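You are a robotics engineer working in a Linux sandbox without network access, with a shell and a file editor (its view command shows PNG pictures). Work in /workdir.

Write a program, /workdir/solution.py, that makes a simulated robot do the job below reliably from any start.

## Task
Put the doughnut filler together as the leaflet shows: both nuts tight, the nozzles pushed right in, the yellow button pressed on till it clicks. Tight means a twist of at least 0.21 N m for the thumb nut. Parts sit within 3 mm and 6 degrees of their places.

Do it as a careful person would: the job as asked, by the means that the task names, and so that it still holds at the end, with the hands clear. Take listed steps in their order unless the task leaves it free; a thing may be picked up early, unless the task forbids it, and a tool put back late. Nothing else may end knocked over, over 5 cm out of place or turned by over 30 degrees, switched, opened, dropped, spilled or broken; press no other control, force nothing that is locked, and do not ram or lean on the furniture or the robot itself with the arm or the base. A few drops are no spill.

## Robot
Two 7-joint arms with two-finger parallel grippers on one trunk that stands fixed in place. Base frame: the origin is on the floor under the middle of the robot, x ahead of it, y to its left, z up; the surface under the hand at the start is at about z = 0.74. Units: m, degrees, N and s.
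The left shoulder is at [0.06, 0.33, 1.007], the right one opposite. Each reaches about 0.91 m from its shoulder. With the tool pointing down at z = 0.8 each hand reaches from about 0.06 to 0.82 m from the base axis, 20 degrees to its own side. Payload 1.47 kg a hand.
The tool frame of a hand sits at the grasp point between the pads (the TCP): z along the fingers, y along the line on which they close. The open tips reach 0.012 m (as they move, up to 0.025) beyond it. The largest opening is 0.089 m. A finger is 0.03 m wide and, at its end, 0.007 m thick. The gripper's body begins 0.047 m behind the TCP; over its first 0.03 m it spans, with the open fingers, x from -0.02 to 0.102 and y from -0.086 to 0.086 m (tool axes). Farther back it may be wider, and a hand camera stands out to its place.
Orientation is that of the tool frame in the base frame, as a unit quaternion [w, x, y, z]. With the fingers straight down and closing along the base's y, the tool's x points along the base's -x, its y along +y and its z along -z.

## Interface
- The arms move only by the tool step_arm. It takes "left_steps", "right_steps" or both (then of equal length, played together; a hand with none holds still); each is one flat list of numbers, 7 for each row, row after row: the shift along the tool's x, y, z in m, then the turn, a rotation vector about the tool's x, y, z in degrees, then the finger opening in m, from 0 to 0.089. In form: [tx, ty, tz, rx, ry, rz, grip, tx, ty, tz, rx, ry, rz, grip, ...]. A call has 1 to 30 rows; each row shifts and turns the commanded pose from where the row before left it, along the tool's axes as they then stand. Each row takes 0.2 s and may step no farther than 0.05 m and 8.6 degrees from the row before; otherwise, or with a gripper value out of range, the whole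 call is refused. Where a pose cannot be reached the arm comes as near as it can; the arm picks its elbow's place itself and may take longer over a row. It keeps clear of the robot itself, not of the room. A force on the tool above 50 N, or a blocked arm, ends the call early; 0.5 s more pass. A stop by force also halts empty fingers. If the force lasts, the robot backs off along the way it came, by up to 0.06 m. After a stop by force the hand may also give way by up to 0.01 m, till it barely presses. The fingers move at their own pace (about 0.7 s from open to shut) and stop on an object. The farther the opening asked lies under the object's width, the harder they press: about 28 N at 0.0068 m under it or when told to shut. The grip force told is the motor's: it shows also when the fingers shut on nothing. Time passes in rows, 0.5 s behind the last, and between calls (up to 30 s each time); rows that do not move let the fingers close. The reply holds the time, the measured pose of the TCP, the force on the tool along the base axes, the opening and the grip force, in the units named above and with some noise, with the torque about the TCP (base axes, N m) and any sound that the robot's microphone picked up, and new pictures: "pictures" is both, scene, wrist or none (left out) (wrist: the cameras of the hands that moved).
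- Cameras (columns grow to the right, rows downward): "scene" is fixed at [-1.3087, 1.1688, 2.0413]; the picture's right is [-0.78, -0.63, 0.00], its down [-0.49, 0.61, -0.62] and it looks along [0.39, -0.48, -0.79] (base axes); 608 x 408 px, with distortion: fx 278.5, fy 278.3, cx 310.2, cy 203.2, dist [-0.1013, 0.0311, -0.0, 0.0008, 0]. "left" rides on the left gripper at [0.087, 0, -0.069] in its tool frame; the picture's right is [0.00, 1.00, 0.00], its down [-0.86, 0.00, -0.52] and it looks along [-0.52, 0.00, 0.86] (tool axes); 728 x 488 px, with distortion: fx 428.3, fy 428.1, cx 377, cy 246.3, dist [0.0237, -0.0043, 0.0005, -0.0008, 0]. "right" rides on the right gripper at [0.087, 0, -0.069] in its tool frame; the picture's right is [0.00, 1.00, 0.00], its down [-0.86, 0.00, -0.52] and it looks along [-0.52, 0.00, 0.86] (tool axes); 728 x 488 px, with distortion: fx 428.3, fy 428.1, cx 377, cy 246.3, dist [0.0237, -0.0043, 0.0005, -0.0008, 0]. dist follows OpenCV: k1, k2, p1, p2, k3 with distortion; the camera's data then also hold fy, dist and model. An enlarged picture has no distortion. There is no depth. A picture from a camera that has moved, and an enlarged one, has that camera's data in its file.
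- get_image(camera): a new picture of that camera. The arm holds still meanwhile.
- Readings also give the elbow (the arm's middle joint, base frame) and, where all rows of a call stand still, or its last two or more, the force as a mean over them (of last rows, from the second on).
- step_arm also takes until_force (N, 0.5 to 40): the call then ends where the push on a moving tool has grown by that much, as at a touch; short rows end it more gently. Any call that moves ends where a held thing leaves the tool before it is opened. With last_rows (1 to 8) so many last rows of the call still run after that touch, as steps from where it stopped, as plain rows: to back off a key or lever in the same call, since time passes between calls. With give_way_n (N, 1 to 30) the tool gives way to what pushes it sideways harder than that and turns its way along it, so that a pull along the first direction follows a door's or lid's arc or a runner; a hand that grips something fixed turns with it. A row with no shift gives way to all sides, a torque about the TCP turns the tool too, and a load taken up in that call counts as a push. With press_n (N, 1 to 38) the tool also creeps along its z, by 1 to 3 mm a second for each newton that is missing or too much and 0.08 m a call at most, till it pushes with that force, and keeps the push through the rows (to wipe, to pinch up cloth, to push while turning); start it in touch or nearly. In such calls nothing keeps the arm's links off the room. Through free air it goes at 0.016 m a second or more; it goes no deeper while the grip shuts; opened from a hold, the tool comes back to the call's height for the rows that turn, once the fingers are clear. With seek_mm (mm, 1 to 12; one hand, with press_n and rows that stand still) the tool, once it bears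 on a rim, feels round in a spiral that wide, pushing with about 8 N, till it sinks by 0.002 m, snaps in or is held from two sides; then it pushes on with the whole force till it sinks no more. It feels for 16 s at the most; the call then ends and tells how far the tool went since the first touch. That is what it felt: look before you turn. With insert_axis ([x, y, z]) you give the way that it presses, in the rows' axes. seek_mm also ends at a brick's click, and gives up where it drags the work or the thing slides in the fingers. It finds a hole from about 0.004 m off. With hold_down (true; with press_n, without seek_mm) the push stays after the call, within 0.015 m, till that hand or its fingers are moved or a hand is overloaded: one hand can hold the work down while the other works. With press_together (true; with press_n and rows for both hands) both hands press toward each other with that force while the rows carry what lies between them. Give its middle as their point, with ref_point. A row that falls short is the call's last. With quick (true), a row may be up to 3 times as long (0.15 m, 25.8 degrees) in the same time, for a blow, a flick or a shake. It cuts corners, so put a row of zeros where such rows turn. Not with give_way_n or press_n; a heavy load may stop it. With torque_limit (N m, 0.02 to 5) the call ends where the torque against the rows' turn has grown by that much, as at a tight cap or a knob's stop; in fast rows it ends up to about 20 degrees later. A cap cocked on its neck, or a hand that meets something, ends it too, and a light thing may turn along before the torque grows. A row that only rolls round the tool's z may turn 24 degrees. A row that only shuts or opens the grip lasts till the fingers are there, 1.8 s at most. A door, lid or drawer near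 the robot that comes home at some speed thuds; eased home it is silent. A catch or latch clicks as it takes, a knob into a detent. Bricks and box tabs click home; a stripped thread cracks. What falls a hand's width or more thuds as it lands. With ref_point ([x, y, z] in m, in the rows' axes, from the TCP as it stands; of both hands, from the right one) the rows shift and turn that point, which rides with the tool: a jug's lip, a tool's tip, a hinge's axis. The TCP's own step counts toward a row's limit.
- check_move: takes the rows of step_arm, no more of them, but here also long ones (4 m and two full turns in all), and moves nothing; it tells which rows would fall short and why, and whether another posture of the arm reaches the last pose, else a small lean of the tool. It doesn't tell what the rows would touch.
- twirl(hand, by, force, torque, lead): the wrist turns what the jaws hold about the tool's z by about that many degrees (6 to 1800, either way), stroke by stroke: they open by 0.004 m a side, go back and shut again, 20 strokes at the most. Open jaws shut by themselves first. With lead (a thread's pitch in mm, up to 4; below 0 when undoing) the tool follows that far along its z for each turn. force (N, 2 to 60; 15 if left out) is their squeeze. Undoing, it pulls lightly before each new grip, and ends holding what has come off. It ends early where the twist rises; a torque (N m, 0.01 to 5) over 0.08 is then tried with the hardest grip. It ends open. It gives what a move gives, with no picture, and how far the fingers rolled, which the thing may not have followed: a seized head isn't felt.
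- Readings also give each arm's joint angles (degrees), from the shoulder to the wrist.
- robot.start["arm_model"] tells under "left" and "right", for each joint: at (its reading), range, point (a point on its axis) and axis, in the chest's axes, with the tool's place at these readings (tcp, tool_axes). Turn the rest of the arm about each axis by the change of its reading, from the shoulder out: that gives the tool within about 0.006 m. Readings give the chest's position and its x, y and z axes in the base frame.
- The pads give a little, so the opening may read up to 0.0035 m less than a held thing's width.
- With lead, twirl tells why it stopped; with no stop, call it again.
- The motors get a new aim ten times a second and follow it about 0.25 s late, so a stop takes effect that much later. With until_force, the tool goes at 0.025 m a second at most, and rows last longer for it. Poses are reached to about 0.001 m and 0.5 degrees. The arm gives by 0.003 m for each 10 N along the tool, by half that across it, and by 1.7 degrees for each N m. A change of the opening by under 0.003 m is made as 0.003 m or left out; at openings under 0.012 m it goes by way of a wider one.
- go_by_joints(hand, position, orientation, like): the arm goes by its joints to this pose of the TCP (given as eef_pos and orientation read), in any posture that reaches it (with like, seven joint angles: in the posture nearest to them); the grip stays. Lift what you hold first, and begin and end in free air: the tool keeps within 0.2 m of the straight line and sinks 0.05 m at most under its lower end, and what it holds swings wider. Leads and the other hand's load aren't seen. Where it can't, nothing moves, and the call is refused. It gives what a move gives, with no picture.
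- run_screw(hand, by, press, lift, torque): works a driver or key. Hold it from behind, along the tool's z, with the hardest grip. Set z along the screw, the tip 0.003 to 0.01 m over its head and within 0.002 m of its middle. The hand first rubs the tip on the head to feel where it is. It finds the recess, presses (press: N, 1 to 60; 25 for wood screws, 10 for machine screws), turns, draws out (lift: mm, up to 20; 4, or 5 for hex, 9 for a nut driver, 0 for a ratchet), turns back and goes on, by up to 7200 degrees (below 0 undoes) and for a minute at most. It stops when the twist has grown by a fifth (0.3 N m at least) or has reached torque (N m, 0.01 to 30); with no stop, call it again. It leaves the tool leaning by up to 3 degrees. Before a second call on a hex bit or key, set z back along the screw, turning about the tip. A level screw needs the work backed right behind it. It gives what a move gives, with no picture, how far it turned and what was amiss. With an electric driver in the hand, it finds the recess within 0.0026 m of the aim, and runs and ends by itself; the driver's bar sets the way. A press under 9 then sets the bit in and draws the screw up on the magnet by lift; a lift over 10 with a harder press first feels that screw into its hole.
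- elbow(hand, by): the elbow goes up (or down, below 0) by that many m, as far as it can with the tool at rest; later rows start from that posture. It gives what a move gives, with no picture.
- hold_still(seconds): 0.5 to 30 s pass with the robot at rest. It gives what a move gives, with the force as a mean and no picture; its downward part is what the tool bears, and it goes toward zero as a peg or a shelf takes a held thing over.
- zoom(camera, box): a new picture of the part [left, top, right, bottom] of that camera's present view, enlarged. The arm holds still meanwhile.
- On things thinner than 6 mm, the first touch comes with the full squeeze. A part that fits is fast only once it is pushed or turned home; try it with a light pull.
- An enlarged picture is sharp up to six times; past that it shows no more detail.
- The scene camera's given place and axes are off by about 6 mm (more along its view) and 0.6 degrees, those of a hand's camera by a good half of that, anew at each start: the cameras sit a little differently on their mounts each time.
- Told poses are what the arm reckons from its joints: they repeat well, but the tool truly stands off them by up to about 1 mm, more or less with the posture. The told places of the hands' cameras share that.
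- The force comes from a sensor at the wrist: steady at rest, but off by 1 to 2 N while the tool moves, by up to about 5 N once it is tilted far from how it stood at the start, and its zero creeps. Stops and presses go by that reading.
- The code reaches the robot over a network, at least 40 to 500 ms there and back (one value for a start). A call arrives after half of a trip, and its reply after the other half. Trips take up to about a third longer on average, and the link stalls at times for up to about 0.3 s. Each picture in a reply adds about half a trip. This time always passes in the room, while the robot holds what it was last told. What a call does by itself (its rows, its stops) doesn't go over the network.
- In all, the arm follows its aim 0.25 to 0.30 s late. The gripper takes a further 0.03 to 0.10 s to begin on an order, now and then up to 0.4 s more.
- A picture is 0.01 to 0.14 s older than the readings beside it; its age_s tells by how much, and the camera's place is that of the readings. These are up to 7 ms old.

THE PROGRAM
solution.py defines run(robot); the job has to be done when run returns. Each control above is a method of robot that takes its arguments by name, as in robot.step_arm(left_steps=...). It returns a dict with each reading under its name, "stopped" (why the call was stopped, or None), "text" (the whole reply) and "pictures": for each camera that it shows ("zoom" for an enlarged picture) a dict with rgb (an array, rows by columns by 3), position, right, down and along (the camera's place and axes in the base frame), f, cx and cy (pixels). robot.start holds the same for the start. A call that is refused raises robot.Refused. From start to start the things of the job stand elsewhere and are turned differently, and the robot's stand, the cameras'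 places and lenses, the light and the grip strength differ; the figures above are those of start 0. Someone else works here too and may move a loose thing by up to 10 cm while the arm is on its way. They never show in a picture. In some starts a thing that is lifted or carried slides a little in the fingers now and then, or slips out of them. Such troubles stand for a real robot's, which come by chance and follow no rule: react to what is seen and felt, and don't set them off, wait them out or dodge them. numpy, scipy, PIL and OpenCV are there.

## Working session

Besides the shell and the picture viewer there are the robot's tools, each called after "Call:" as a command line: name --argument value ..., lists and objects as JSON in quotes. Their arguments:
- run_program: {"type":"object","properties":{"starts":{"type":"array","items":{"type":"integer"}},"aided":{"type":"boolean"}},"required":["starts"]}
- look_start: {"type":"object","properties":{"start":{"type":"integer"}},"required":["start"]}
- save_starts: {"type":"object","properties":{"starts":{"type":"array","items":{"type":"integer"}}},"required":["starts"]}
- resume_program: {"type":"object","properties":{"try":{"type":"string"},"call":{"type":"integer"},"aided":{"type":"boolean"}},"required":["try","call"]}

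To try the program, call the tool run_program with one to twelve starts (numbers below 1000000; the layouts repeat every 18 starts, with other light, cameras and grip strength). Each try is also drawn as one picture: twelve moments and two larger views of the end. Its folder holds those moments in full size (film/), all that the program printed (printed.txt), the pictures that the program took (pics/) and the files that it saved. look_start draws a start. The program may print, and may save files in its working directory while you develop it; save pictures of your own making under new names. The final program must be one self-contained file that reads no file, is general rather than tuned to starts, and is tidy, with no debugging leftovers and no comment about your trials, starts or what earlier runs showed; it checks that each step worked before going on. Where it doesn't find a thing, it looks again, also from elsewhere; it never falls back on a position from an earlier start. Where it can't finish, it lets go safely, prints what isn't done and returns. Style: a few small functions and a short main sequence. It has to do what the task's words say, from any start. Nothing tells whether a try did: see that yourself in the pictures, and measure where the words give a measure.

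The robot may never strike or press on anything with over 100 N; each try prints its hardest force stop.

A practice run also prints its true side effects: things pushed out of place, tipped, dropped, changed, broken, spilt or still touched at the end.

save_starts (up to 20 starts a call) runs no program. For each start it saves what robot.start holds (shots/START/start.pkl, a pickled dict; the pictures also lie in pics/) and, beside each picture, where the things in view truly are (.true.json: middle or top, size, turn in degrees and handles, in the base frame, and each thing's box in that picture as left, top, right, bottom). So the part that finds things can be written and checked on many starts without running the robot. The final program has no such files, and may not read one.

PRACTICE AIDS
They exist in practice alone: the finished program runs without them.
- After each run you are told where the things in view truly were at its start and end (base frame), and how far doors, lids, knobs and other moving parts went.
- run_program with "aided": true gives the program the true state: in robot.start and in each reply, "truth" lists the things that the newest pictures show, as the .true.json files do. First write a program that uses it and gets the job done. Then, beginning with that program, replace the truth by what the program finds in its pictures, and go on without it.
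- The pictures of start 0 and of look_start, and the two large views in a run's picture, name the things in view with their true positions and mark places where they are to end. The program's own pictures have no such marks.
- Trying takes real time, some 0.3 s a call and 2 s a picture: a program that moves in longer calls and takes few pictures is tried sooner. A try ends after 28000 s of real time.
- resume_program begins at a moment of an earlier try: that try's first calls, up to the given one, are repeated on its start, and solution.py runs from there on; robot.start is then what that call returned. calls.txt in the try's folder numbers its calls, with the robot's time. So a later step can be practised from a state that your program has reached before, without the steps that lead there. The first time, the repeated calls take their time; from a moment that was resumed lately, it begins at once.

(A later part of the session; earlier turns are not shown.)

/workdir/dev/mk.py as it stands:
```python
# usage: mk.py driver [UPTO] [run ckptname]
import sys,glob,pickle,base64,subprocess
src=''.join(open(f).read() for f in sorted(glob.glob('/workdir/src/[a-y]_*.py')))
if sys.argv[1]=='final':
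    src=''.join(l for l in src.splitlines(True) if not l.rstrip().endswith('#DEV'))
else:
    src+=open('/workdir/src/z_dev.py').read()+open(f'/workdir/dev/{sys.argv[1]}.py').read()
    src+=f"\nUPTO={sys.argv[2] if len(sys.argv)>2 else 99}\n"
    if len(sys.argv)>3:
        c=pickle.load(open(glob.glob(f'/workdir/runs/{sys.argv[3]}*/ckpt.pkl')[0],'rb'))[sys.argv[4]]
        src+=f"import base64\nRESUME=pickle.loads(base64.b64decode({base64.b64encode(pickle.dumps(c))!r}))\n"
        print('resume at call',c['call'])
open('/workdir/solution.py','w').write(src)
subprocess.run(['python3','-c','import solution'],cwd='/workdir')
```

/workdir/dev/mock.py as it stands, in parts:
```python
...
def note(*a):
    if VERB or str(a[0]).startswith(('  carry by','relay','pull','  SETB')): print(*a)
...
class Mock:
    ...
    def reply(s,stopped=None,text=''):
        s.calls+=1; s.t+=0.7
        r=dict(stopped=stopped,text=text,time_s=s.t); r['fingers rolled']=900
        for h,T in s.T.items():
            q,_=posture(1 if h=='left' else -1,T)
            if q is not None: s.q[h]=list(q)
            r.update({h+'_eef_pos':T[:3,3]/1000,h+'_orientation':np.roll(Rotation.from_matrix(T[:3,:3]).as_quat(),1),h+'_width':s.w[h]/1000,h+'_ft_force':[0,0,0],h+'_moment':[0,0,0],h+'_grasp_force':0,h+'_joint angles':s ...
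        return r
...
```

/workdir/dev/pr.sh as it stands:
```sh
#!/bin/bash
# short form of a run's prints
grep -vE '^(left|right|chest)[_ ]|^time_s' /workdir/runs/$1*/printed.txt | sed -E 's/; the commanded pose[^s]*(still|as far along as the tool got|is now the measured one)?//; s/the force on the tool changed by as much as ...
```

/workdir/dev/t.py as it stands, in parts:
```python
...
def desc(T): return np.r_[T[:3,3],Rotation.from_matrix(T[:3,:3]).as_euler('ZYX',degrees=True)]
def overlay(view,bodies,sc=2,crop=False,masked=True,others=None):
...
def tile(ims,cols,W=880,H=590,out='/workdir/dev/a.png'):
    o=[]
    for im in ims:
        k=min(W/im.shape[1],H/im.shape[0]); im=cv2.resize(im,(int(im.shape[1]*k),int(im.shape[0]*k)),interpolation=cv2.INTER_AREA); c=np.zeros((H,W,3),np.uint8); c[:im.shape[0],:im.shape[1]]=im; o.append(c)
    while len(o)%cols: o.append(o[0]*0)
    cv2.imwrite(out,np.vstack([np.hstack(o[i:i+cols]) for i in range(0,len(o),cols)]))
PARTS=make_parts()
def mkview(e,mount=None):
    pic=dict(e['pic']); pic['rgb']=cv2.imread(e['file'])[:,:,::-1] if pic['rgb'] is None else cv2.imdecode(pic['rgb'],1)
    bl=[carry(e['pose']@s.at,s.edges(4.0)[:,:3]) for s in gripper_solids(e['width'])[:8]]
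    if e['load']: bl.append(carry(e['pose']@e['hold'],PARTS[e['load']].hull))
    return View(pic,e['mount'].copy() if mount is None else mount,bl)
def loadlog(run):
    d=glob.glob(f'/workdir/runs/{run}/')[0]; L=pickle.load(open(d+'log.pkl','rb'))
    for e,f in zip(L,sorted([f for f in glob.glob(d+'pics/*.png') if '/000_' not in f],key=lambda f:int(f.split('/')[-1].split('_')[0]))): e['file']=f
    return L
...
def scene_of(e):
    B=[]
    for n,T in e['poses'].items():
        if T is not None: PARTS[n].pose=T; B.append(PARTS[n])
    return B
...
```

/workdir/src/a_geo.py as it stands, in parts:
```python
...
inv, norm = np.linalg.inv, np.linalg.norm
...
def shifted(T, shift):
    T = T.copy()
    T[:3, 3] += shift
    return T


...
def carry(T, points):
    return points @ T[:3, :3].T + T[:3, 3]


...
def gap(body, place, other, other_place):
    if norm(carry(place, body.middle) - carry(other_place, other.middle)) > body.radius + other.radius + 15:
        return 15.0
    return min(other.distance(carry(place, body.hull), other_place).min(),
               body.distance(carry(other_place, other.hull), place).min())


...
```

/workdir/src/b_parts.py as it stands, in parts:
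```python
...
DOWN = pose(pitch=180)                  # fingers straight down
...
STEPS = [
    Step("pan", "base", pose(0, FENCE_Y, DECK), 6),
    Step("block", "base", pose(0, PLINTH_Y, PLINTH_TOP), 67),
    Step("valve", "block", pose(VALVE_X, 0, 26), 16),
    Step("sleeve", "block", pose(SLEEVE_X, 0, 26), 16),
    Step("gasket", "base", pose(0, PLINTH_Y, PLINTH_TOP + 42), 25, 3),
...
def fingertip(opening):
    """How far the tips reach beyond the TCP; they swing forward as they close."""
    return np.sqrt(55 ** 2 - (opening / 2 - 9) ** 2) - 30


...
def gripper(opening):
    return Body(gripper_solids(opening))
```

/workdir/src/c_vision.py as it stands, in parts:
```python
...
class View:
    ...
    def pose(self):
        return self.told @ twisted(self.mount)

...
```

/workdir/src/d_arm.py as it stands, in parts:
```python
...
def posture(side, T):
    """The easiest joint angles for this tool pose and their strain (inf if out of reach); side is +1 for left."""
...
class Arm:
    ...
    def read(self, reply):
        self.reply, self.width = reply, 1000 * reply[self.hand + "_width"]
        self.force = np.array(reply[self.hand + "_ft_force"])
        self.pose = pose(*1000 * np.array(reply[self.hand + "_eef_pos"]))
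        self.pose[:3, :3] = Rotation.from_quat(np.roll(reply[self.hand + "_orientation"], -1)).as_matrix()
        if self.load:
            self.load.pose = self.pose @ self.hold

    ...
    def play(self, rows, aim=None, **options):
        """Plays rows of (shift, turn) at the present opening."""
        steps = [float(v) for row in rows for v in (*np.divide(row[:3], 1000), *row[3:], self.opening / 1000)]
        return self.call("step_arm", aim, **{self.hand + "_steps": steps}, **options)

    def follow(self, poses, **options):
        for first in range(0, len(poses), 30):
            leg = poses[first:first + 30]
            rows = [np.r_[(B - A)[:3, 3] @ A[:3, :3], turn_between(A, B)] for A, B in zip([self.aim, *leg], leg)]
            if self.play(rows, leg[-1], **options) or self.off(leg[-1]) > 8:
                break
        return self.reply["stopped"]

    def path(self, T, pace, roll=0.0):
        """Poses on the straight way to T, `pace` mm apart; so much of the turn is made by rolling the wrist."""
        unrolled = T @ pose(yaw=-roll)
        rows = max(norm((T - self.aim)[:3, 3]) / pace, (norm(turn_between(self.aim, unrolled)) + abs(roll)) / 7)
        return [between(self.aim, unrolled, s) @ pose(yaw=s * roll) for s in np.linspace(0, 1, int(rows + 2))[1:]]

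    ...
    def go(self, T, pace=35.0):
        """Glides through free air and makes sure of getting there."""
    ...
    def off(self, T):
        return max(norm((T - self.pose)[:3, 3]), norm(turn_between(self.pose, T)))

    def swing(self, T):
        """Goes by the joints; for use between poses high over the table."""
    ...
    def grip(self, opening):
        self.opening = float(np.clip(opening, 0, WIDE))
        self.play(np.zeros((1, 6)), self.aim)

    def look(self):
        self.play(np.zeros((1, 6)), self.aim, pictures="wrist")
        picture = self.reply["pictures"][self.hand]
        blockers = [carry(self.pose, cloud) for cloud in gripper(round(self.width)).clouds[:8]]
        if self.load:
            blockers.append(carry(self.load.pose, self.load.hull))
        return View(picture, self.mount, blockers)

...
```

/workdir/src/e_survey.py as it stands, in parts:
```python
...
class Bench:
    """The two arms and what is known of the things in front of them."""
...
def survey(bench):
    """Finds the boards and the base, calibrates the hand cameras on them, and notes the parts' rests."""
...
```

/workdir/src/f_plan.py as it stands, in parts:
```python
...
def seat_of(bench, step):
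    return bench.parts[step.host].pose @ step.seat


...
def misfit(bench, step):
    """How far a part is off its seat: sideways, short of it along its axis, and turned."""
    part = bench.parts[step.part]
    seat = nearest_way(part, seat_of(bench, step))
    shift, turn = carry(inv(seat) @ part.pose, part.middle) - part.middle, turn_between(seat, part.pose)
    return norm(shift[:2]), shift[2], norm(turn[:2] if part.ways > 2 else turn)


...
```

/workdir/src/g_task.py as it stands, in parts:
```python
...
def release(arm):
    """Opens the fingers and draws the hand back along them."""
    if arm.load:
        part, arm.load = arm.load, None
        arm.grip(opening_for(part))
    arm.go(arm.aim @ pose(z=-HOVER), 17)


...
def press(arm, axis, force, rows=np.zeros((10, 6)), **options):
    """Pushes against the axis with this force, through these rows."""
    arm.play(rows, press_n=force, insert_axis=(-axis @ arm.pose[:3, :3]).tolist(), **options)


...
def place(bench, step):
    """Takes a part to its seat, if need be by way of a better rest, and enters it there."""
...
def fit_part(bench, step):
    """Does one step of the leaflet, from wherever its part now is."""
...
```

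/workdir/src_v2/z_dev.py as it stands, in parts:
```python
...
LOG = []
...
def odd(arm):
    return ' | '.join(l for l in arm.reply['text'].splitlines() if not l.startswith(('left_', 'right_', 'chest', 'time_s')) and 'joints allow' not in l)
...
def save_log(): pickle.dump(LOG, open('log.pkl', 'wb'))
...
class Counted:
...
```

```bash
cd /workdir; cat > dev/r5.py <<'E'
RESUME=None; NOTWIRL=True
def DROP(arm,poses): return False
def tr(name):
    return [(t['centre'],t['yaw'],t['tilt']) for t in LOG[-1]['truth'] if t['name']==name]
def trial(bench,step,forces):
    arm=place(bench,step); axis=seat_of(bench,step)[:3,2]; home=seat_of(bench,step)[:3,3]
    def st(w): note(w,'short %.2f'%misfit(bench,step)[1],'F %.1f'%(arm.force@axis),arm.force,arm.heard,arm.reply['stopped'])
    def creep(d,n):
        for _ in range(n):
            T=shifted(arm.aim,axis*d); arm.follow([T,T,T,T]); st('  creep %.1f'%d)
    arm.play(np.zeros((4,6)),arm.aim); st('entered')
    creep(1.5,5); creep(-1.5,7)
    for f in forces:
        press(arm,axis,f); st('pressed %d'%f); arm.look(); note(tr('filling nozzle'),tr('doughnut filler base'))
    creep(1.5,7); creep(-1.5,6); press(arm,axis,forces[-1]); st('pressed')
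    release(arm); arm.look(); note(tr('filling nozzle'),tr('doughnut filler base'),tr('pump block'))
    bench.machine.append(bench.parts[step.part])
def run(robot):
    bench=Bench(Counted(robot))
    survey(bench)
    for i in (1,5):
        fit_part(bench,STEPS[i]) if i==1 else None
    trial(bench,STEPS[8],(10,15,20))
    trial(bench,STEPS[9],(15,25,36))
    save_log()
E
python3 dev/mk.py r5
```

```text
(no output)
```

Call:
run_program --starts '[13]' --aided true

```text
start 13: the program ran to its end; ended at 314 s after 154 calls; force stops 0; side effects: none; picture: runs/019_start13/film.png
truly, at the start (base frame, m): doughnut filler base middle [0.451, -0.006, 0.804], turned -89.0 degrees; drip pan middle [0.289, -0.245, 0.772], turned -91.0 degrees; pump block middle [0.56, 0.329, 0.783], turned -91.0 degrees; green sleeve middle [0.364, -0.376, 0.778], turned -91.0 degrees; gasket middle [0.372, 0.332, 0.771], turned -91.0 degrees; head plate middle [0.464, 0.331, 0.782], turned -91.0 degrees; custard hopper middle [0.519, -0.37, 0.817], turned -91.0 degrees; hopper lid middle [0.522, -0.23, 0.78], turned -91.0 degrees; plunger middle [0.425, -0.328, 0.792], turned -91.0 degrees; filling nozzle middle [0.641, 0.398, 0.779], turned -1.0 degrees; filling nozzle middle [0.639, 0.27, 0.779], turned -1.0 degrees; thumb nut middle [0.367, -0.206, 0.77], turned -91.0 degrees; thumb nut middle [0.366, -0.281, 0.77], turned -91.0 degrees; plunger button middle [0.425, -0.248, 0.776], turned -91.0 degrees; drying board middle [0.415, -0.298, 0.751], turned -91.0 degrees; drying board middle [0.5, 0.33, 0.761], turned -91.0 degrees
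truly, at the end (base frame, m): doughnut filler base middle [0.537, -0.009, 0.804], turned -83.0 degrees; drip pan middle [0.289, -0.245, 0.772], turned -91.0 degrees; pump block middle [0.577, -0.004, 0.821], turned -83.0 degrees; gasket middle [0.372, 0.332, 0.771], turned -91.0 degrees; head plate middle [0.464, 0.331, 0.782], turned -91.0 degrees; custard hopper middle [0.519, -0.37, 0.817], turned -91.0 degrees; hopper lid middle [0.522, -0.23, 0.78], turned -91.0 degrees; plunger middle [0.425, -0.328, 0.792], turned -91.0 degrees; filling nozzle middle [0.526, -0.041, 0.812], turned -85.0 degrees; filling nozzle middle [0.52, 0.02, 0.812], turned -81.0 degrees; plunger button middle [0.425, -0.248, 0.776], turned -91.0 degrees; drying board middle [0.415, -0.298, 0.751], turned -91.0 degrees; drying board middle [0.5, 0.33, 0.761], turned -91.0 degrees
ntered short -0.76 F 2.1 [-2.1 -1.3 -2.2]  None
[119 259s]   creep 1.5 short 0.00 F -0.2 [ 0.2 -0.7 -0.3]  None
[120 261s]   creep 1.5 short 1.34 F 0.2 [-0.2 -0.2 -2.1]  None
[121 262s]   creep 1.5 short 3.04 F 0.2 [-0.2  0.1 -2.9]  None
[122 264s]   creep 1.5 short 3.90 F 0.2 [-0.2  0.2 -0.3]  None
[123 265s]   creep 1.5 short 6.54 F 0.2 [-0.2  0.6 -2.2]  None
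[124 266s]   creep -1.5 short 4.20 F -0.1 [ 0.1  0.1 -0.1]  None
[125 268s]   creep -1.5 short 3.60 F 0.2 [-0.2  0.1 -0.3]  None
[126 269s]   creep -1.5 short 1.84 F 0.7 [-0.7  0.  -2.4]  None
[127 271s]   creep -1.5 short 0.60 F 0.1 [-0.1  0.1 -0.6]  None
[128 272s]   creep -1.5 short -0.66 F 2.6 [-2.6 -0.9 -2.1]  None
[129 274s]   creep -1.5 short -0.62 F 5.8 [-5.8  1.5  0.6]  None
[130 275s]   creep -1.5 short -0.65 F 8.7 [-8.7  1.1  0.1]  None
[131 278s] pressed 15 short -0.88 F 14.3 [-14.3   2.9   1.8]  None
[132 279s] [([0.439, -0.036, 0.814], -90.0, 10), ([0.438, 0.027, 0.812], -88.0, 12)] [([0.452, -0.005, 0.804], -89.0, 0)]
[133 281s] pressed 25 short -8.86 F 21.7 [-21.7   2.    3.1]  None
[134 282s] [([0.443, -0.038, 0.814], -89.0, 13), ([0.441, 0.024, 0.812], -86.0, 12)] [([0.455, -0.007, 0.804], -88.0, 0)]
[135 285s] pressed 36 short -52.58 F 15.9 [-15.9  -1.8  -2.4]  None
[136 286s] [([0.484, -0.04, 0.813], -88.0, 12), ([0.479, 0.021, 0.812], -83.0, 11)] [([0.495, -0.009, 0.804], -85.0, 0)]
[137 287s]   creep 1.5 short -52.81 F 14.0 [-14.   -3.5  -3.7]  None
[138 289s]   creep 1.5 short -52.68 F 10.1 [-10.1  -3.6  -4.4]  None
[139 290s]   creep 1.5 short -52.58 F 8.0 [-8.  -4.  -5.2]  None
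[140 292s]   creep 1.5 short -52.58 F 5.6 [-5.6 -5.7 -6.1]  None
[141 293s]   creep 1.5 short -51.88 F 3.9 [-3.9 -4.8 -6. ]  None
[142 295s]   creep 1.5 short -51.58 F 3.2 [-3.2 -5.1 -6. ]  None
[143 296s]   creep 1.5 short -51.65 F 0.5 [-0.5 -6.8 -7.3]  None
[144 298s]   creep -1.5 short -51.62 F 2.4 [-2.4 -5.8 -6.1]  None
[145 299s]   creep -1.5 short -51.62 F 4.4 [-4.4 -4.5 -5.9]  None
[146 300s]   creep -1.5 short -52.82 F 6.9 [-6.9 -3.9 -4.7]  None
[147 302s]   creep -1.5 short -52.82 F 8.7 [-8.7 -4.3 -4.3]  None
[148 303s]   creep -1.5 short -52.92 F 13.1 [-13.1  -1.6  -2.3]  None
[149 305s]   creep -1.5 short -52.88 F 14.7 [-14.7  -1.1  -3.2]  None
[150 307s] pressed short -94.68 F 15.8 [-15.8  -1.6  -3.9]  None
[152 311s]   go: off by 9.8
[154 314s] [([0.526, -0.041, 0.812], -85.0, 12), ([0.52, 0.02, 0.812], -81.0, 12)] [([0.537, -0.009, 0.804], -83.0, 0)] [([0.577, -0.004, 0.821], -83.0, 0)]
```

```bash
cd /workdir; cat > dev/y1.py <<'E'
exec(open('/workdir/dev/t.py').read())
NAMES={'base':'doughnut filler base','pan':'drip pan','block':'pump block','valve':'red valve','sleeve':'green sleeve','gasket':'gasket','plate':'head plate','nut':'thumb nut','nozzle':'filling nozzle','plunger':'plunger','button':'plunger button','hopper':'custard hopper','lid':'hopper lid'}
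RUNS=['018_start%d'%s for s in (20,21,22,23,24,25,26,27,28,30,32,34)]
def truth_near(e,name,c):
    ts=[t for t in e['truth'] or [] if t['name']==NAMES[name.split()[0]]]
    return min(ts,key=lambda t:norm(1000*np.array(t['centre'])-c)) if ts else None
if __name__=='__main__':
  rows=collections.defaultdict(list)
  for r in RUNS:
    L=loadlog(r)
    for i,e in enumerate(L):
        if e['load'] and e['seen'] is not None:
            p=PARTS[e['load']]; T=e['pose']@e['hold']; c=carry(T,p.middle); t=truth_near(e,p.name,c)
            if t is None: continue
            d=(1000*np.array(t['centre'])-c)@e['pose'][:3,:3]
            first=L[i-1]['load']!=e['load']
            if p.name=='hopper': print(r,i,first,d,'tilt',t['tilt'],'believed %.1f'%np.degrees(np.arccos(T[2,2].clip(-1,1))),'w',round(e['width'],1),desc(inv(e['hold'])))
            if not first: rows[p.name.split()[0]].append(np.r_[d,t['tilt']])
  for k,v in rows.items(): v=np.array(v); print(k,len(v),'mean',np.median(v,0),'sd',v.std(0),'max',np.abs(v).max(0))
E
python3 dev/y1.py
```

```text
018_start20 120 True [0.26 0.27 0.  ] tilt 0 believed 0.0 w 6.5 [-11.78 -43.2  146.8  -14.85  -0.12 179.77]
018_start20 121 False [-0.82  0.6   0.46] tilt 1 believed 0.3 w 6.5 [-11.72 -42.97 146.8  -14.17  -0.11 179.77]
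018_start20 122 False [-0.42  1.42  0.83] tilt 1 believed 0.3 w 6.5 [-11.98 -43.28 146.67 -14.17  -0.97 179.48]
018_start21 115 True [-1.14  1.34 -0.  ] tilt 0 believed 0.0 w 6.4 [  11.98  -44.22  146.7    14.99   -0.09 -179.93]
018_start21 116 False [-0.55  0.15  0.03] tilt 0 believed 0.3 w 6.4 [  11.69  -43.06  146.7    14.11   -0.09 -179.93]
018_start21 117 False [-0.25 -0.05  0.77] tilt 1 believed 0.2 w 6.4 [ 11.31 -43.24 146.2   14.13  -1.   179.66]
018_start22 101 True [1.46 0.49 0.  ] tilt 0 believed 0.0 w 6.4 [-11.68 -43.56 147.2  -14.95  -0.03 179.84]
018_start22 106 True [0.49 0.22 0.  ] tilt 1 believed 0.0 w 6.4 [ -43.93   11.9   146.8  -104.98   -0.23 -179.89]
018_start22 107 False [2.16 1.9  0.13] tilt 0 believed 0.0 w 6.4 [ -43.89   11.88  146.8  -107.18   -0.23 -179.88]
018_start22 108 False [1.62 1.86 0.42] tilt 0 believed 0.0 w 6.4 [ -43.89   11.88  146.8  -107.18   -0.23 -179.88]
018_start25 108 True [-5.32  0.   -2.47] tilt 4 believed 0.0 w 6.9 [-13.51 -45.88 143.    -0.14 -15.06 179.9 ]
018_start25 109 False [-4.8   0.   -2.46] tilt 4 believed 0.2 w 6.9 [-13.51 -45.31 143.    -0.24 -15.06 179.92]
018_start25 110 False [ 4.87 -0.69 -1.82] tilt 12 believed 0.0 w 6.9 [ -13.29  -45.02  143.36   -0.21  -23.04 -179.93]
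018_start25 118 True [1.61 0.8  0.38] tilt 65 believed 65.6 w 8.0 [  5.58  45.99 144.5  165.04  29.95 179.94]
018_start26 143 True [-7.8  -0.86  0.56] tilt 64 believed 65.7 w 8.7 [   1.68  -46.65  140.46   14.57  -60.13 -179.83]
018_start30 127 True [0.02 0.36 0.  ] tilt 0 believed 0.0 w 6.5 [ -11.92  -44.13  146.6   -14.95   -0.16 -179.97]
018_start30 128 False [-0.17  0.75  0.12] tilt 0 believed 0.1 w 6.5 [ -11.72  -43.3   146.6   -14.22   -0.16 -179.98]
018_start30 129 False [-0.59  0.36 -0.04] tilt 0 believed 0.1 w 6.5 [ -11.72  -43.3   146.6   -14.22   -0.16 -179.98]
018_start32 136 True [-1.48 -2.04  3.95] tilt 65 believed 65.4 w 7.3 [   4.84  -45.62  144.65   14.83  -29.62 -179.73]
018_start32 137 False [ 0.2  -1.65  6.13] tilt 3 believed 0.2 w 6.8 [   4.5   -44.08  144.69   11.55  -29.57 -178.11]
018_start32 138 False [ 1.98 -0.47  2.48] tilt 2 believed 0.1 w 6.8 [   3.52  -43.59  149.25   12.4   -30.15 -179.73]
018_start32 139 False [ 8.29 -0.82  4.55] tilt 7 believed 0.0 w 6.5 [  3.71 -42.98 150.06  12.86 -29.7  179.36]
018_start32 140 False [1.3  0.23 1.91] tilt 1 believed 0.2 w 6.5 [  4.02 -43.34 150.22  12.94 -24.08 178.83]
018_start32 141 False [ 8.97 -0.2   4.02] tilt 8 believed 0.1 w 6.5 [  4.02 -43.34 150.22  12.94 -24.08 178.83]
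018_start32 142 False [2.17 0.06 1.92] tilt 2 believed 0.2 w 6.5 [  5.11 -42.66 150.29  12.88 -17.34 178.52]
018_start32 147 True [-0.15  0.47  1.25] tilt 65 believed 65.4 w 6.8 [-14.45 -43.33 145.74 -15.19 -14.9  179.91]
018_start32 148 False [ 1.21 -0.34  1.1 ] tilt 1 believed 0.1 w 6.8 [ -14.18  -42.37  145.74  -16.05  -14.9  -179.87]
018_start32 149 False [-0.34 -0.33  0.97] tilt 1 believed 0.3 w 6.8 [-13.94 -41.6  146.96 -15.68 -14.   178.84]
pan 24 mean [ 0.3  -0.12 -0.1   0.  ] sd [0.69 0.5  1.37 0.55] max [1.32 0.87 6.5  2.  ]
block 16 mean [ 0.19 -0.16  0.11  0.  ] sd [3.57 0.44 1.59 1.22] max [9.79 0.99 6.1  5.  ]
valve 11 mean [ 0.24 -0.22 -0.53  0.  ] sd [0.35 0.6  0.38 0.29] max [0.68 1.3  0.9  1.  ]
sleeve 17 mean [ 0.14 -0.23 -0.2   0.  ] sd [ 0.81  0.62  0.63 57.95] max [  2.16   1.54   1.35 180.  ]
gasket 11 mean [-0.03 -0.17 -0.2   0.  ] sd [0.6  0.21 0.6  0.66] max [1.33 0.47 1.56 2.  ]
plate 10 mean [ 0.59 -0.15 -0.5   0.  ] sd [0.48 0.3  0.3  0.64] max [0.99 0.55 1.2  2.  ]
nut 16 mean [ 0.22 -0.57 -0.    0.  ] sd [0.69 0.68 0.34 0.39] max [1.46 1.84 0.6  1.  ]
nozzle 38 mean [ 0.32 -0.21  0.1  15.  ] sd [ 0.48  0.43  0.63 45.58] max [  1.23   1.15   1.57 159.  ]
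plunger 14 mean [ 0.16 -0.24 -0.45  0.  ] sd [0.73 0.51 1.12 0.52] max [1.83 1.01 3.1  2.  ]
button 8 mean [ 0.17 -0.09 -0.06  0.  ] sd [0.7  0.82 0.34 0.7 ] max [1.23 1.85 0.79 2.  ]
hopper 18 mean [0.71 0.03 0.8  1.  ] sd [3.18 0.89 2.05 3.24] max [ 8.97  1.9   6.13 12.  ]
lid 4 mean [ 0.73 -0.52 -0.05  0.  ] sd [0.72 0.8  0.6  0.  ] max [2.27 1.5  1.19 0.  ]
```

```bash
cd /workdir; cat > /tmp/v.py <<'E'
exec(open('/workdir/dev/t.py').read())
ims=[]
for r,i in ((25,107),(25,108),(25,109),(21,114),(21,115),(21,117)):
    L=loadlog('018_start%d'%r); e=L[i]; v=mkview(e); B=scene_of(e); p=PARTS['hopper']
    if e['load']: p.pose=e['pose']@e['hold']
    ims.append(overlay(v,[p],2,False,masked=not e['load'],others=B))
tile(ims,3,660,443)
E
python3 /tmp/v.py; dev/pr.sh 018_start25 200 | grep -A12 "== hopper"
```

```text
[411 1284s] == hopper 21:55:10 cpu 248
[415 1297s] pick hopper right lean 15 view 103 q 0.52 moved [ 0.31  0.53  0.    0.    0.   -0.  ]
[417 1301s]   met stopped in row 5 (right hand): FORCEs on the row's line, as far along as the tool got [  4.46   1.56 -25.99   0.21   0.63  -0.46]
hopper: the fingers met something on the way to the hopper
[417 1301s]   SETBACK [ 799.81 -296.99  744.    -86.02    0.      0.  ]
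[419 1304s]   go: off by 2.8
[428 1324s]   truth hopper [ 800. -298.  817.] -78.0 0 dist 1
[428 1324s]   SEEDED hopper [104, 105, 106] q 0.59 [ 799.53 -298.07  744.      0.04   -0.      0.  ] tilt 0 dc [-0.47 -0.07  0.  ] clear -10.0
[431 1332s] pick hopper right lean 15 view 107 q 0.54 moved [0.25 0.16 0.   0.   0.   0.  ]
[434 1338s]   gripped 6.8999999999999995 28.0 force [ 0.  -0.3  0. ] off [-0.72  0.28  0.36  0.14  0.06 -0.14]
[435 1339s]   held view 108 q 0.10 side [ 0.    0.57 -0.   -0.09 -0.    0.  ] seen [ 0.88 -0.02  0.9   0.02 -0.77  0.06]
[436 1341s]   lifted 6.8999999999999995 force [ 0.1 -0.4 -2.7]
[436 1341s]   carry by joints
```

View /workdir/dev/a.png

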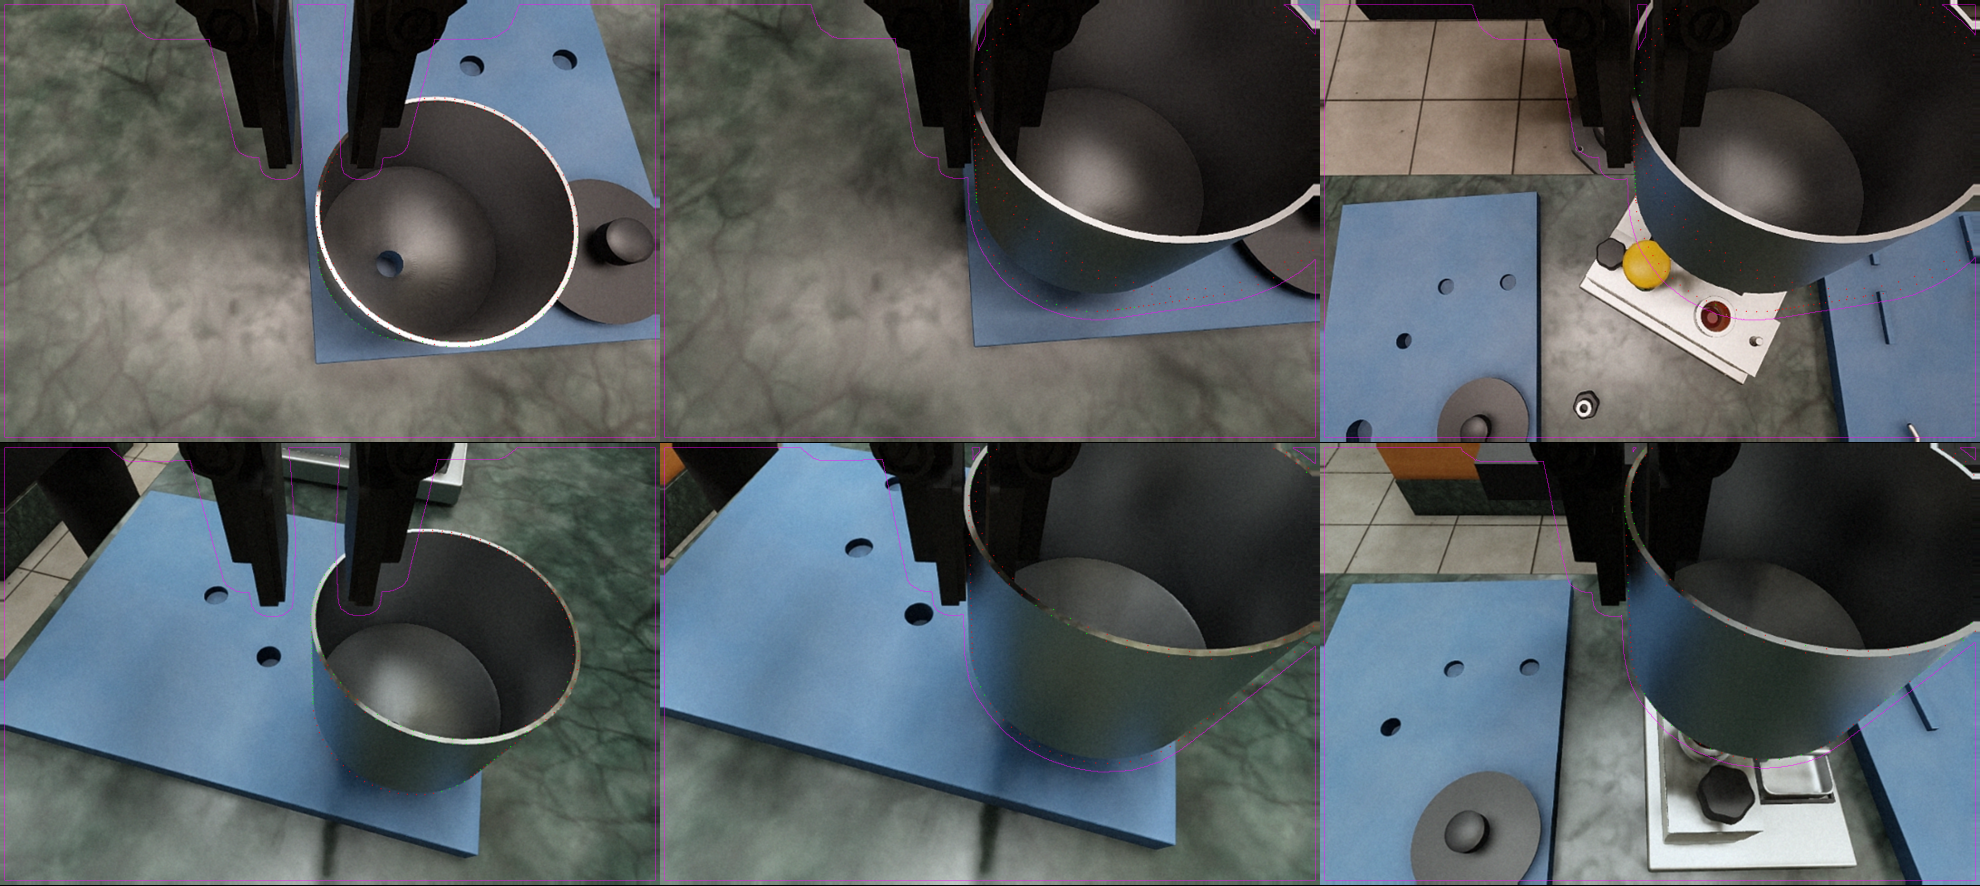

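```bash
cd /workdir; grep -B3 -A1 -E "slipped" runs/01[67]*/printed.txt | grep -vE "left_|right_|chest" | cut -c1-175 | sed 's/runs\///; s/\/printed.txt//' | head -70
```

```text
017_start4-[114 271s]   gripped 52.1 19.8 force [ 0.7 -0.5  0.8] off [-0.22 -0.07  0.31 -0.14  0.08 -0.08]
017_start4-[115 272s]   held view 35 q 0.73 side [ 0.    0.31 -0.   -0.01  0.    0.  ] seen [ 0.15  0.01 -0.19  0.01  0.12  0.  ]
017_start4-[116 274s]   lifted 52.1 force [ 0.4 -0.6 -0.8]
017_start4:gasket: the gasket slipped out of the fingers
017_start4-[118 279s]   SETBACK [556.82 624.08 909.4  -50.54   0.08   0.33]
--
017_start5-[31 71s] pull 60.0 room 109.99159302878734 {np.float64(0.0): 5, np.float64(20.0): 2, np.float64(40.0): 1, np.float64(60.0): 0}
017_start5-[34 107s] pick base left lean 12 view 14 q 0.60 moved [ 0.62 -0.06 -0.   -0.27  0.   -0.  ]
017_start5-[37 111s]   gripped 58.3 28.0 force [ 3.  -0.6 -0.1] off [ 0.25 -0.13  0.23 -0.21  0.    0.38]
017_start5:base: the base slipped out of the fingers
017_start5-[38 115s]   SETBACK [ 636.14   78.03  749.54 -103.95   -0.      2.21]
--
017_start9-[166 445s]   gripped 28.8 27.7 force [ 0.8  0.2 -0.7] off [ 0.14  0.04  0.65  0.06  0.06 -0.1 ]
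017_start9-[167 446s]   held view 45 q 0.34 side [-0.    0.09 -0.   -0.13 -0.    0.  ] seen [-0.32  0.02 -0.04 -0.   -0.2   0.01]
017_start9-[168 449s]   lifted 28.8 force [ 0.8  0.1 -1. ]
017_start9:nut 1: the nut 1 slipped out of the fingers
017_start9-[169 450s]   SETBACK [528.32  44.42 855.2  -90.89   0.3    0.17]
```

```bash
cd /workdir; cat > /tmp/v.py <<'E'
exec(open('/workdir/dev/t.py').read())
for x,z in ((300,950),(400,950),(500,950),(400,1050),(500,1050),(600,1000)):
  for side in (1,):
   for down in (0,20,45):
    out=[]
    for roll in range(0,360,30):
        T=pose(x,0,z,-90*side)@pose(pitch=90+down)@pose(yaw=roll)
        q,s=posture(side,T); out.append('%4.1f'%s)
    print(x,z,down,' '.join(out), posture(side,pose(x,0,z,-90*side)@pose(pitch=90+down)@pose(yaw=180))[0])
E
python3 /tmp/v.py
```

```text
300 950 0  1.9  1.8  1.8  1.8  1.8  1.8  1.8  1.8  1.8  1.8  1.8  1.9 [ -4.15  35.56  21.2  153.57 -74.99 -79.99 -10.  ]
300 950 20  2.3  2.1  1.7  1.7  1.7  1.7  1.7  1.7  1.7  1.7  1.7  1.7 [ 23.69  12.8   -7.9  154.26 -78.79 -68.61  14.  ]
300 950 45  0.7  0.7  0.7  0.7  0.7  0.7  0.7  0.7  0.7  0.7  0.9  0.7 [ 90.05 -37.77 -46.13 161.1   20.77  14.77 -66.  ]
400 950 0  1.8  1.8  1.8  1.8  1.8  1.8  1.8  1.8  1.8  2.0  1.8  1.8 [-68.28  96.37  78.33 151.97 -15.26   5.69 -88.  ]
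400 950 20  2.1  2.2  2.1  2.1  2.1  2.1  2.1  2.1  2.1  2.1  2.1  2.1 [ 23.02  25.23 -12.37 131.21 -85.73 -71.78  26.  ]
400 950 45  1.1  1.1  1.1  1.1  1.1  1.1  1.1  1.1  1.5  1.5  1.1  1.1 [  50.06   -9.41  -16.85  140.13   61.88   39.08 -104.  ]
500 950 0  1.9  1.9  1.9  1.9  1.9  1.9  1.9  1.9  1.9  2.1  1.9  1.9 [-59.24  95.42  83.48 132.39  -4.56  16.49 -94.  ]
500 950 20  2.0  2.0  2.0  2.0  2.0  2.0  2.0  2.0  2.0  2.2  2.1  2.0 [-56.84  70.15  85.66 132.36  -3.13  16.54 -80.  ]
500 950 45  1.0  1.0  1.0  1.0  1.0  1.0  1.0  1.0  1.5  1.4  1.0  1.0 [  22.93    7.02    2.05  121.37   59.81   47.57 -106.  ]
400 1050 0  2.0  2.5  2.0  2.0  2.0  2.0  2.0  2.0  2.0  2.0  2.0  2.0 [ -2.55  23.81  16.02 131.53 -81.6  -79.11  24.  ]
400 1050 20  1.4  1.4  1.4  1.4  1.4  1.4  1.4  1.4  1.4  1.5  1.5  1.4 [106.06 -59.7  -69.99 148.1   13.89  14.88 -76.  ]
400 1050 45  0.7  0.7  0.7  0.7  0.7  0.7  0.7  0.7  0.7  0.8  0.7  0.7 [ 53.88 -18.76 -20.78 133.82  44.2   45.93 -84.  ]
500 1050 0  2.2  2.5  2.2  2.2  2.2  2.2  2.2  2.2  2.2  2.2  2.2  2.2 [  3.75  37.42   7.26 104.04 -85.25 -80.64  38.  ]
500 1050 20  1.9  1.9  1.9  1.9  1.9  1.9  1.9  1.9  1.9  2.1  2.0  1.9 [118.92 -60.33 -82.54 128.8    7.17  23.62 -76.  ]
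500 1050 45  1.9  1.9  1.9  1.9  1.9  1.9  1.9  1.9  1.9  1.9  2.2  1.9 [121.23 -40.44 -82.   118.1   -4.35  40.66 -56.  ]
600 1000 0  2.2  2.2  2.2  2.2  2.2  2.2  2.2  2.2  2.2  2.2  2.2  2.2 [ -47.72   82.43   86.5   109.65   16.5    29.14 -102.  ]
600 1000 20  1.7  1.7  1.7  1.7  1.7  1.7  1.7  1.7  1.9  1.7  1.7  1.7 [  -1.79   24.03   18.13  102.42   74.94   62.63 -120.  ]
600 1000 45  0.7  0.7  0.7  0.7  0.7  0.7  0.7  0.7  0.7  1.5  0.7  0.7 [  4.58  20.91  17.61  96.73  45.13  54.85 -94.  ]
```

```bash
cd /workdir; cat > dev/r5.py <<'E'
RESUME=None; NOTWIRL=True
def DROP(arm,poses): return False
def run(robot):
    bench=Bench(Counted(robot)); A,B=bench.arms
    for name,down,yawB in (('opposite',0,0),('opposite crossed',0,90),('V',45,0)):
        TA=pose(420,0,1050,-90)@pose(pitch=90+down)@pose(yaw=180)@pose(z=-fingertip(17)-2-(12 if down else 0))
        TB=pose(420,0,1050,90)@pose(pitch=90+down)@pose(yaw=180+yawB)@pose(z=-fingertip(28)-2-(12 if down else 0))
        note(name,'gap',gap(gripper(17),TA,gripper(28),TB))
        try:
            A.opening=17; B.opening=42; A.grip(17); B.grip(42)
            A.swing(TA); note('A',A.off(TA),A.reply['left_joint angles'],odd(A))
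            B.swing(TB@pose(z=-90)); note('B',B.off(TB@pose(z=-90)),B.reply['right_joint angles'],odd(B))
            for d in (50,30,20,10,5,0):
                B.follow(B.path(TB@pose(z=-d),6)); note(' at',d,'off %.1f'%B.off(TB@pose(z=-d)),B.force,odd(B))
            B.grip(28); B.look(); A.look(); note(odd(B))
            A.grip(31); A.go(TA@pose(z=-60),10); B.go(TB@pose(z=-60),10)
            for a in bench.arms: a.swing(pose(290, 500 * a.side, 1110, 90 * a.side) @ DOWN)
        except Setback as e:
            note('SETBACK',e)
    save_log()
E
python3 dev/mk.py r5
```

```text
(no output)
```

Call:
run_program --starts '[13]' --aided true

```text
start 13: the program ran to its end; ended at 89 s after 54 calls; force stops 0; side effects: none; picture: runs/020_start13/film.png
truly, at the start (base frame, m): doughnut filler base middle [0.451, -0.006, 0.804], turned -89.0 degrees; drip pan middle [0.289, -0.245, 0.772], turned -91.0 degrees; pump block middle [0.56, 0.329, 0.783], turned -91.0 degrees; green sleeve middle [0.364, -0.376, 0.778], turned -91.0 degrees; gasket middle [0.372, 0.332, 0.771], turned -91.0 degrees; head plate middle [0.464, 0.331, 0.782], turned -91.0 degrees; custard hopper middle [0.519, -0.37, 0.817], turned -91.0 degrees; hopper lid middle [0.522, -0.23, 0.78], turned -91.0 degrees; plunger middle [0.425, -0.328, 0.792], turned -91.0 degrees; filling nozzle middle [0.641, 0.398, 0.779], turned -1.0 degrees; filling nozzle middle [0.639, 0.27, 0.779], turned -1.0 degrees; thumb nut middle [0.367, -0.206, 0.77], turned -91.0 degrees; thumb nut middle [0.366, -0.281, 0.77], turned -91.0 degrees; plunger button middle [0.425, -0.248, 0.776], turned -91.0 degrees; drying board middle [0.415, -0.298, 0.751], turned -91.0 degrees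; drying board middle [0.5, 0.33, 0.761], turned -91.0 degrees
truly, at the end (base frame, m): doughnut filler base middle [0.451, -0.006, 0.804], turned -89.0 degrees; drip pan middle [0.289, -0.245, 0.772], turned -91.0 degrees; pump block middle [0.56, 0.329, 0.783], turned -91.0 degrees; green sleeve middle [0.364, -0.376, 0.778], turned -91.0 degrees; gasket middle [0.372, 0.332, 0.771], turned -91.0 degrees; head plate middle [0.464, 0.331, 0.782], turned -91.0 degrees; hopper lid middle [0.522, -0.23, 0.78], turned -91.0 degrees; plunger middle [0.425, -0.328, 0.792], turned -91.0 degrees; filling nozzle middle [0.641, 0.398, 0.779], turned -1.0 degrees; filling nozzle middle [0.639, 0.27, 0.779], turned -1.0 degrees; thumb nut middle [0.367, -0.206, 0.77], turned -91.0 degrees; thumb nut middle [0.366, -0.281, 0.77], turned -91.0 degrees; plunger button middle [0.425, -0.248, 0.776], turned -91.0 degrees; checked napkin middle [0.392, 0.583, 0.758], its own corners [[0.468, 0.646, 0.741], [0.397, 0.59, 0.741], [0.441, 0.477, 0.741], [0.281, 0.631, 0.741]], 29% lying open; drying board middle [0.415, -0.298, 0.751], turned -91.0 degrees; drying board middle [0.5, 0.33, 0.761], turned -91.0 degrees
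[0 0s] opposite gap 3.999999999999986
[3 6s] A 0.3477273000434124 [-74.6, 70.6, 102.8, 146.8, 49.2, 19.5, -119.4] 
[4 8s] B 0.41728071329660443 [85.5, -63.6, -77.8, 148.2, 45.0, 39.8, -115.8] 
[5 10s]  at 50 off 0.4 [-0.2 -1.4  0.7] 
[6 12s]  at 30 off 0.3 [-0.3 -1.   0.9] 
[7 13s]  at 20 off 0.6 [-0.1 -1.1  0.7] 
[8 14s]  at 10 off 0.4 [-0.4 -1.   0.7] 
[9 15s]  at 5 off 0.6 [-0.3 -1.3  0.6] 
[10 16s]  at 0 off 0.7 [ 0.  -0.9  0.4] 
[13 18s] 
[18 30s] opposite crossed gap 3.999999999999986
[21 36s] A 0.6413804097740388 [-74.6, 70.5, 102.8, 146.8, 49.5, 19.7, -119.8] 
[22 40s] B 0.3191667952228006 [85.5, -62.3, -78.0, 147.7, 46.1, 41.1, -26.6] 
[23 42s]  at 50 off 0.2 [-0.4 -1.2  0.7] 
[24 43s]  at 30 off 0.2 [-0.4 -1.4  0.8] 
[25 44s]  at 20 off 0.3 [-0.4 -1.2  0.9] 
[26 45s]  at 10 off 0.4 [-0.3 -1.3  0.6] 
[27 46s]  at 5 off 0.4 [-0.5 -1.2  0.8] 
[28 47s]  at 0 off 0.3 [-0.5 -1.2  0.5] 
[31 50s] 
[36 62s] V gap -13.00227277423187
[39 67s] A 0.3334589691508576 [39.1, -17.6, -13.1, 128.5, 45.0, 55.7, -86.4] 
[40 69s] B 0.7068620816991514 [38.5, -23.9, -20.1, 123.1, 37.2, 67.4, -82.2] 
[41 71s]  at 50 off 0.2 [ 0.  -0.7  0.1] 
[42 73s]  at 30 off 0.3 [-0.2 -0.7  0.1] 
[43 74s]  at 20 off 0.5 [-0.5 -0.7  0.1] 
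[44 75s]  at 10 off 0.3 [-0.1 -1.   0.3] 
[45 76s]  at 5 off 0.5 [ 0.1 -0.6  0.2] 
[46 76s]  at 0 off 0.2 [-0.1 -0.6  0.4] 
[49 79s]
```

```bash
cd /workdir; cat > /tmp/v.py <<'E'
exec(open('/workdir/dev/y1.py').read().split("if __name__")[0])
def crop(run,i,name,later=1,sc=6,draw=True):
    L=loadlog('018_start%d'%run); e=L[i]; v=mkview(e); B=scene_of(L[i+later]); p=PARTS[name]
    held=e['load']==name
    if held: p.pose=e['pose']@e['hold']
    elif L[i+later]['load']==name: p.pose=L[i+later]['pose']@L[i+later]['hold']
    return overlay(v,[p],sc,True,masked=not held,others=B)
ims=[crop(34,116,'button'),crop(34,117,'button',0),crop(34,118,'button',3),crop(34,120,'button',1),crop(34,119,'button',2),crop(21,119,'lid'),crop(21,120,'lid',0),crop(21,122,'lid')]
tile(ims,4,490,490)
E
python3 /tmp/v.py
```

```text
(no output)
```

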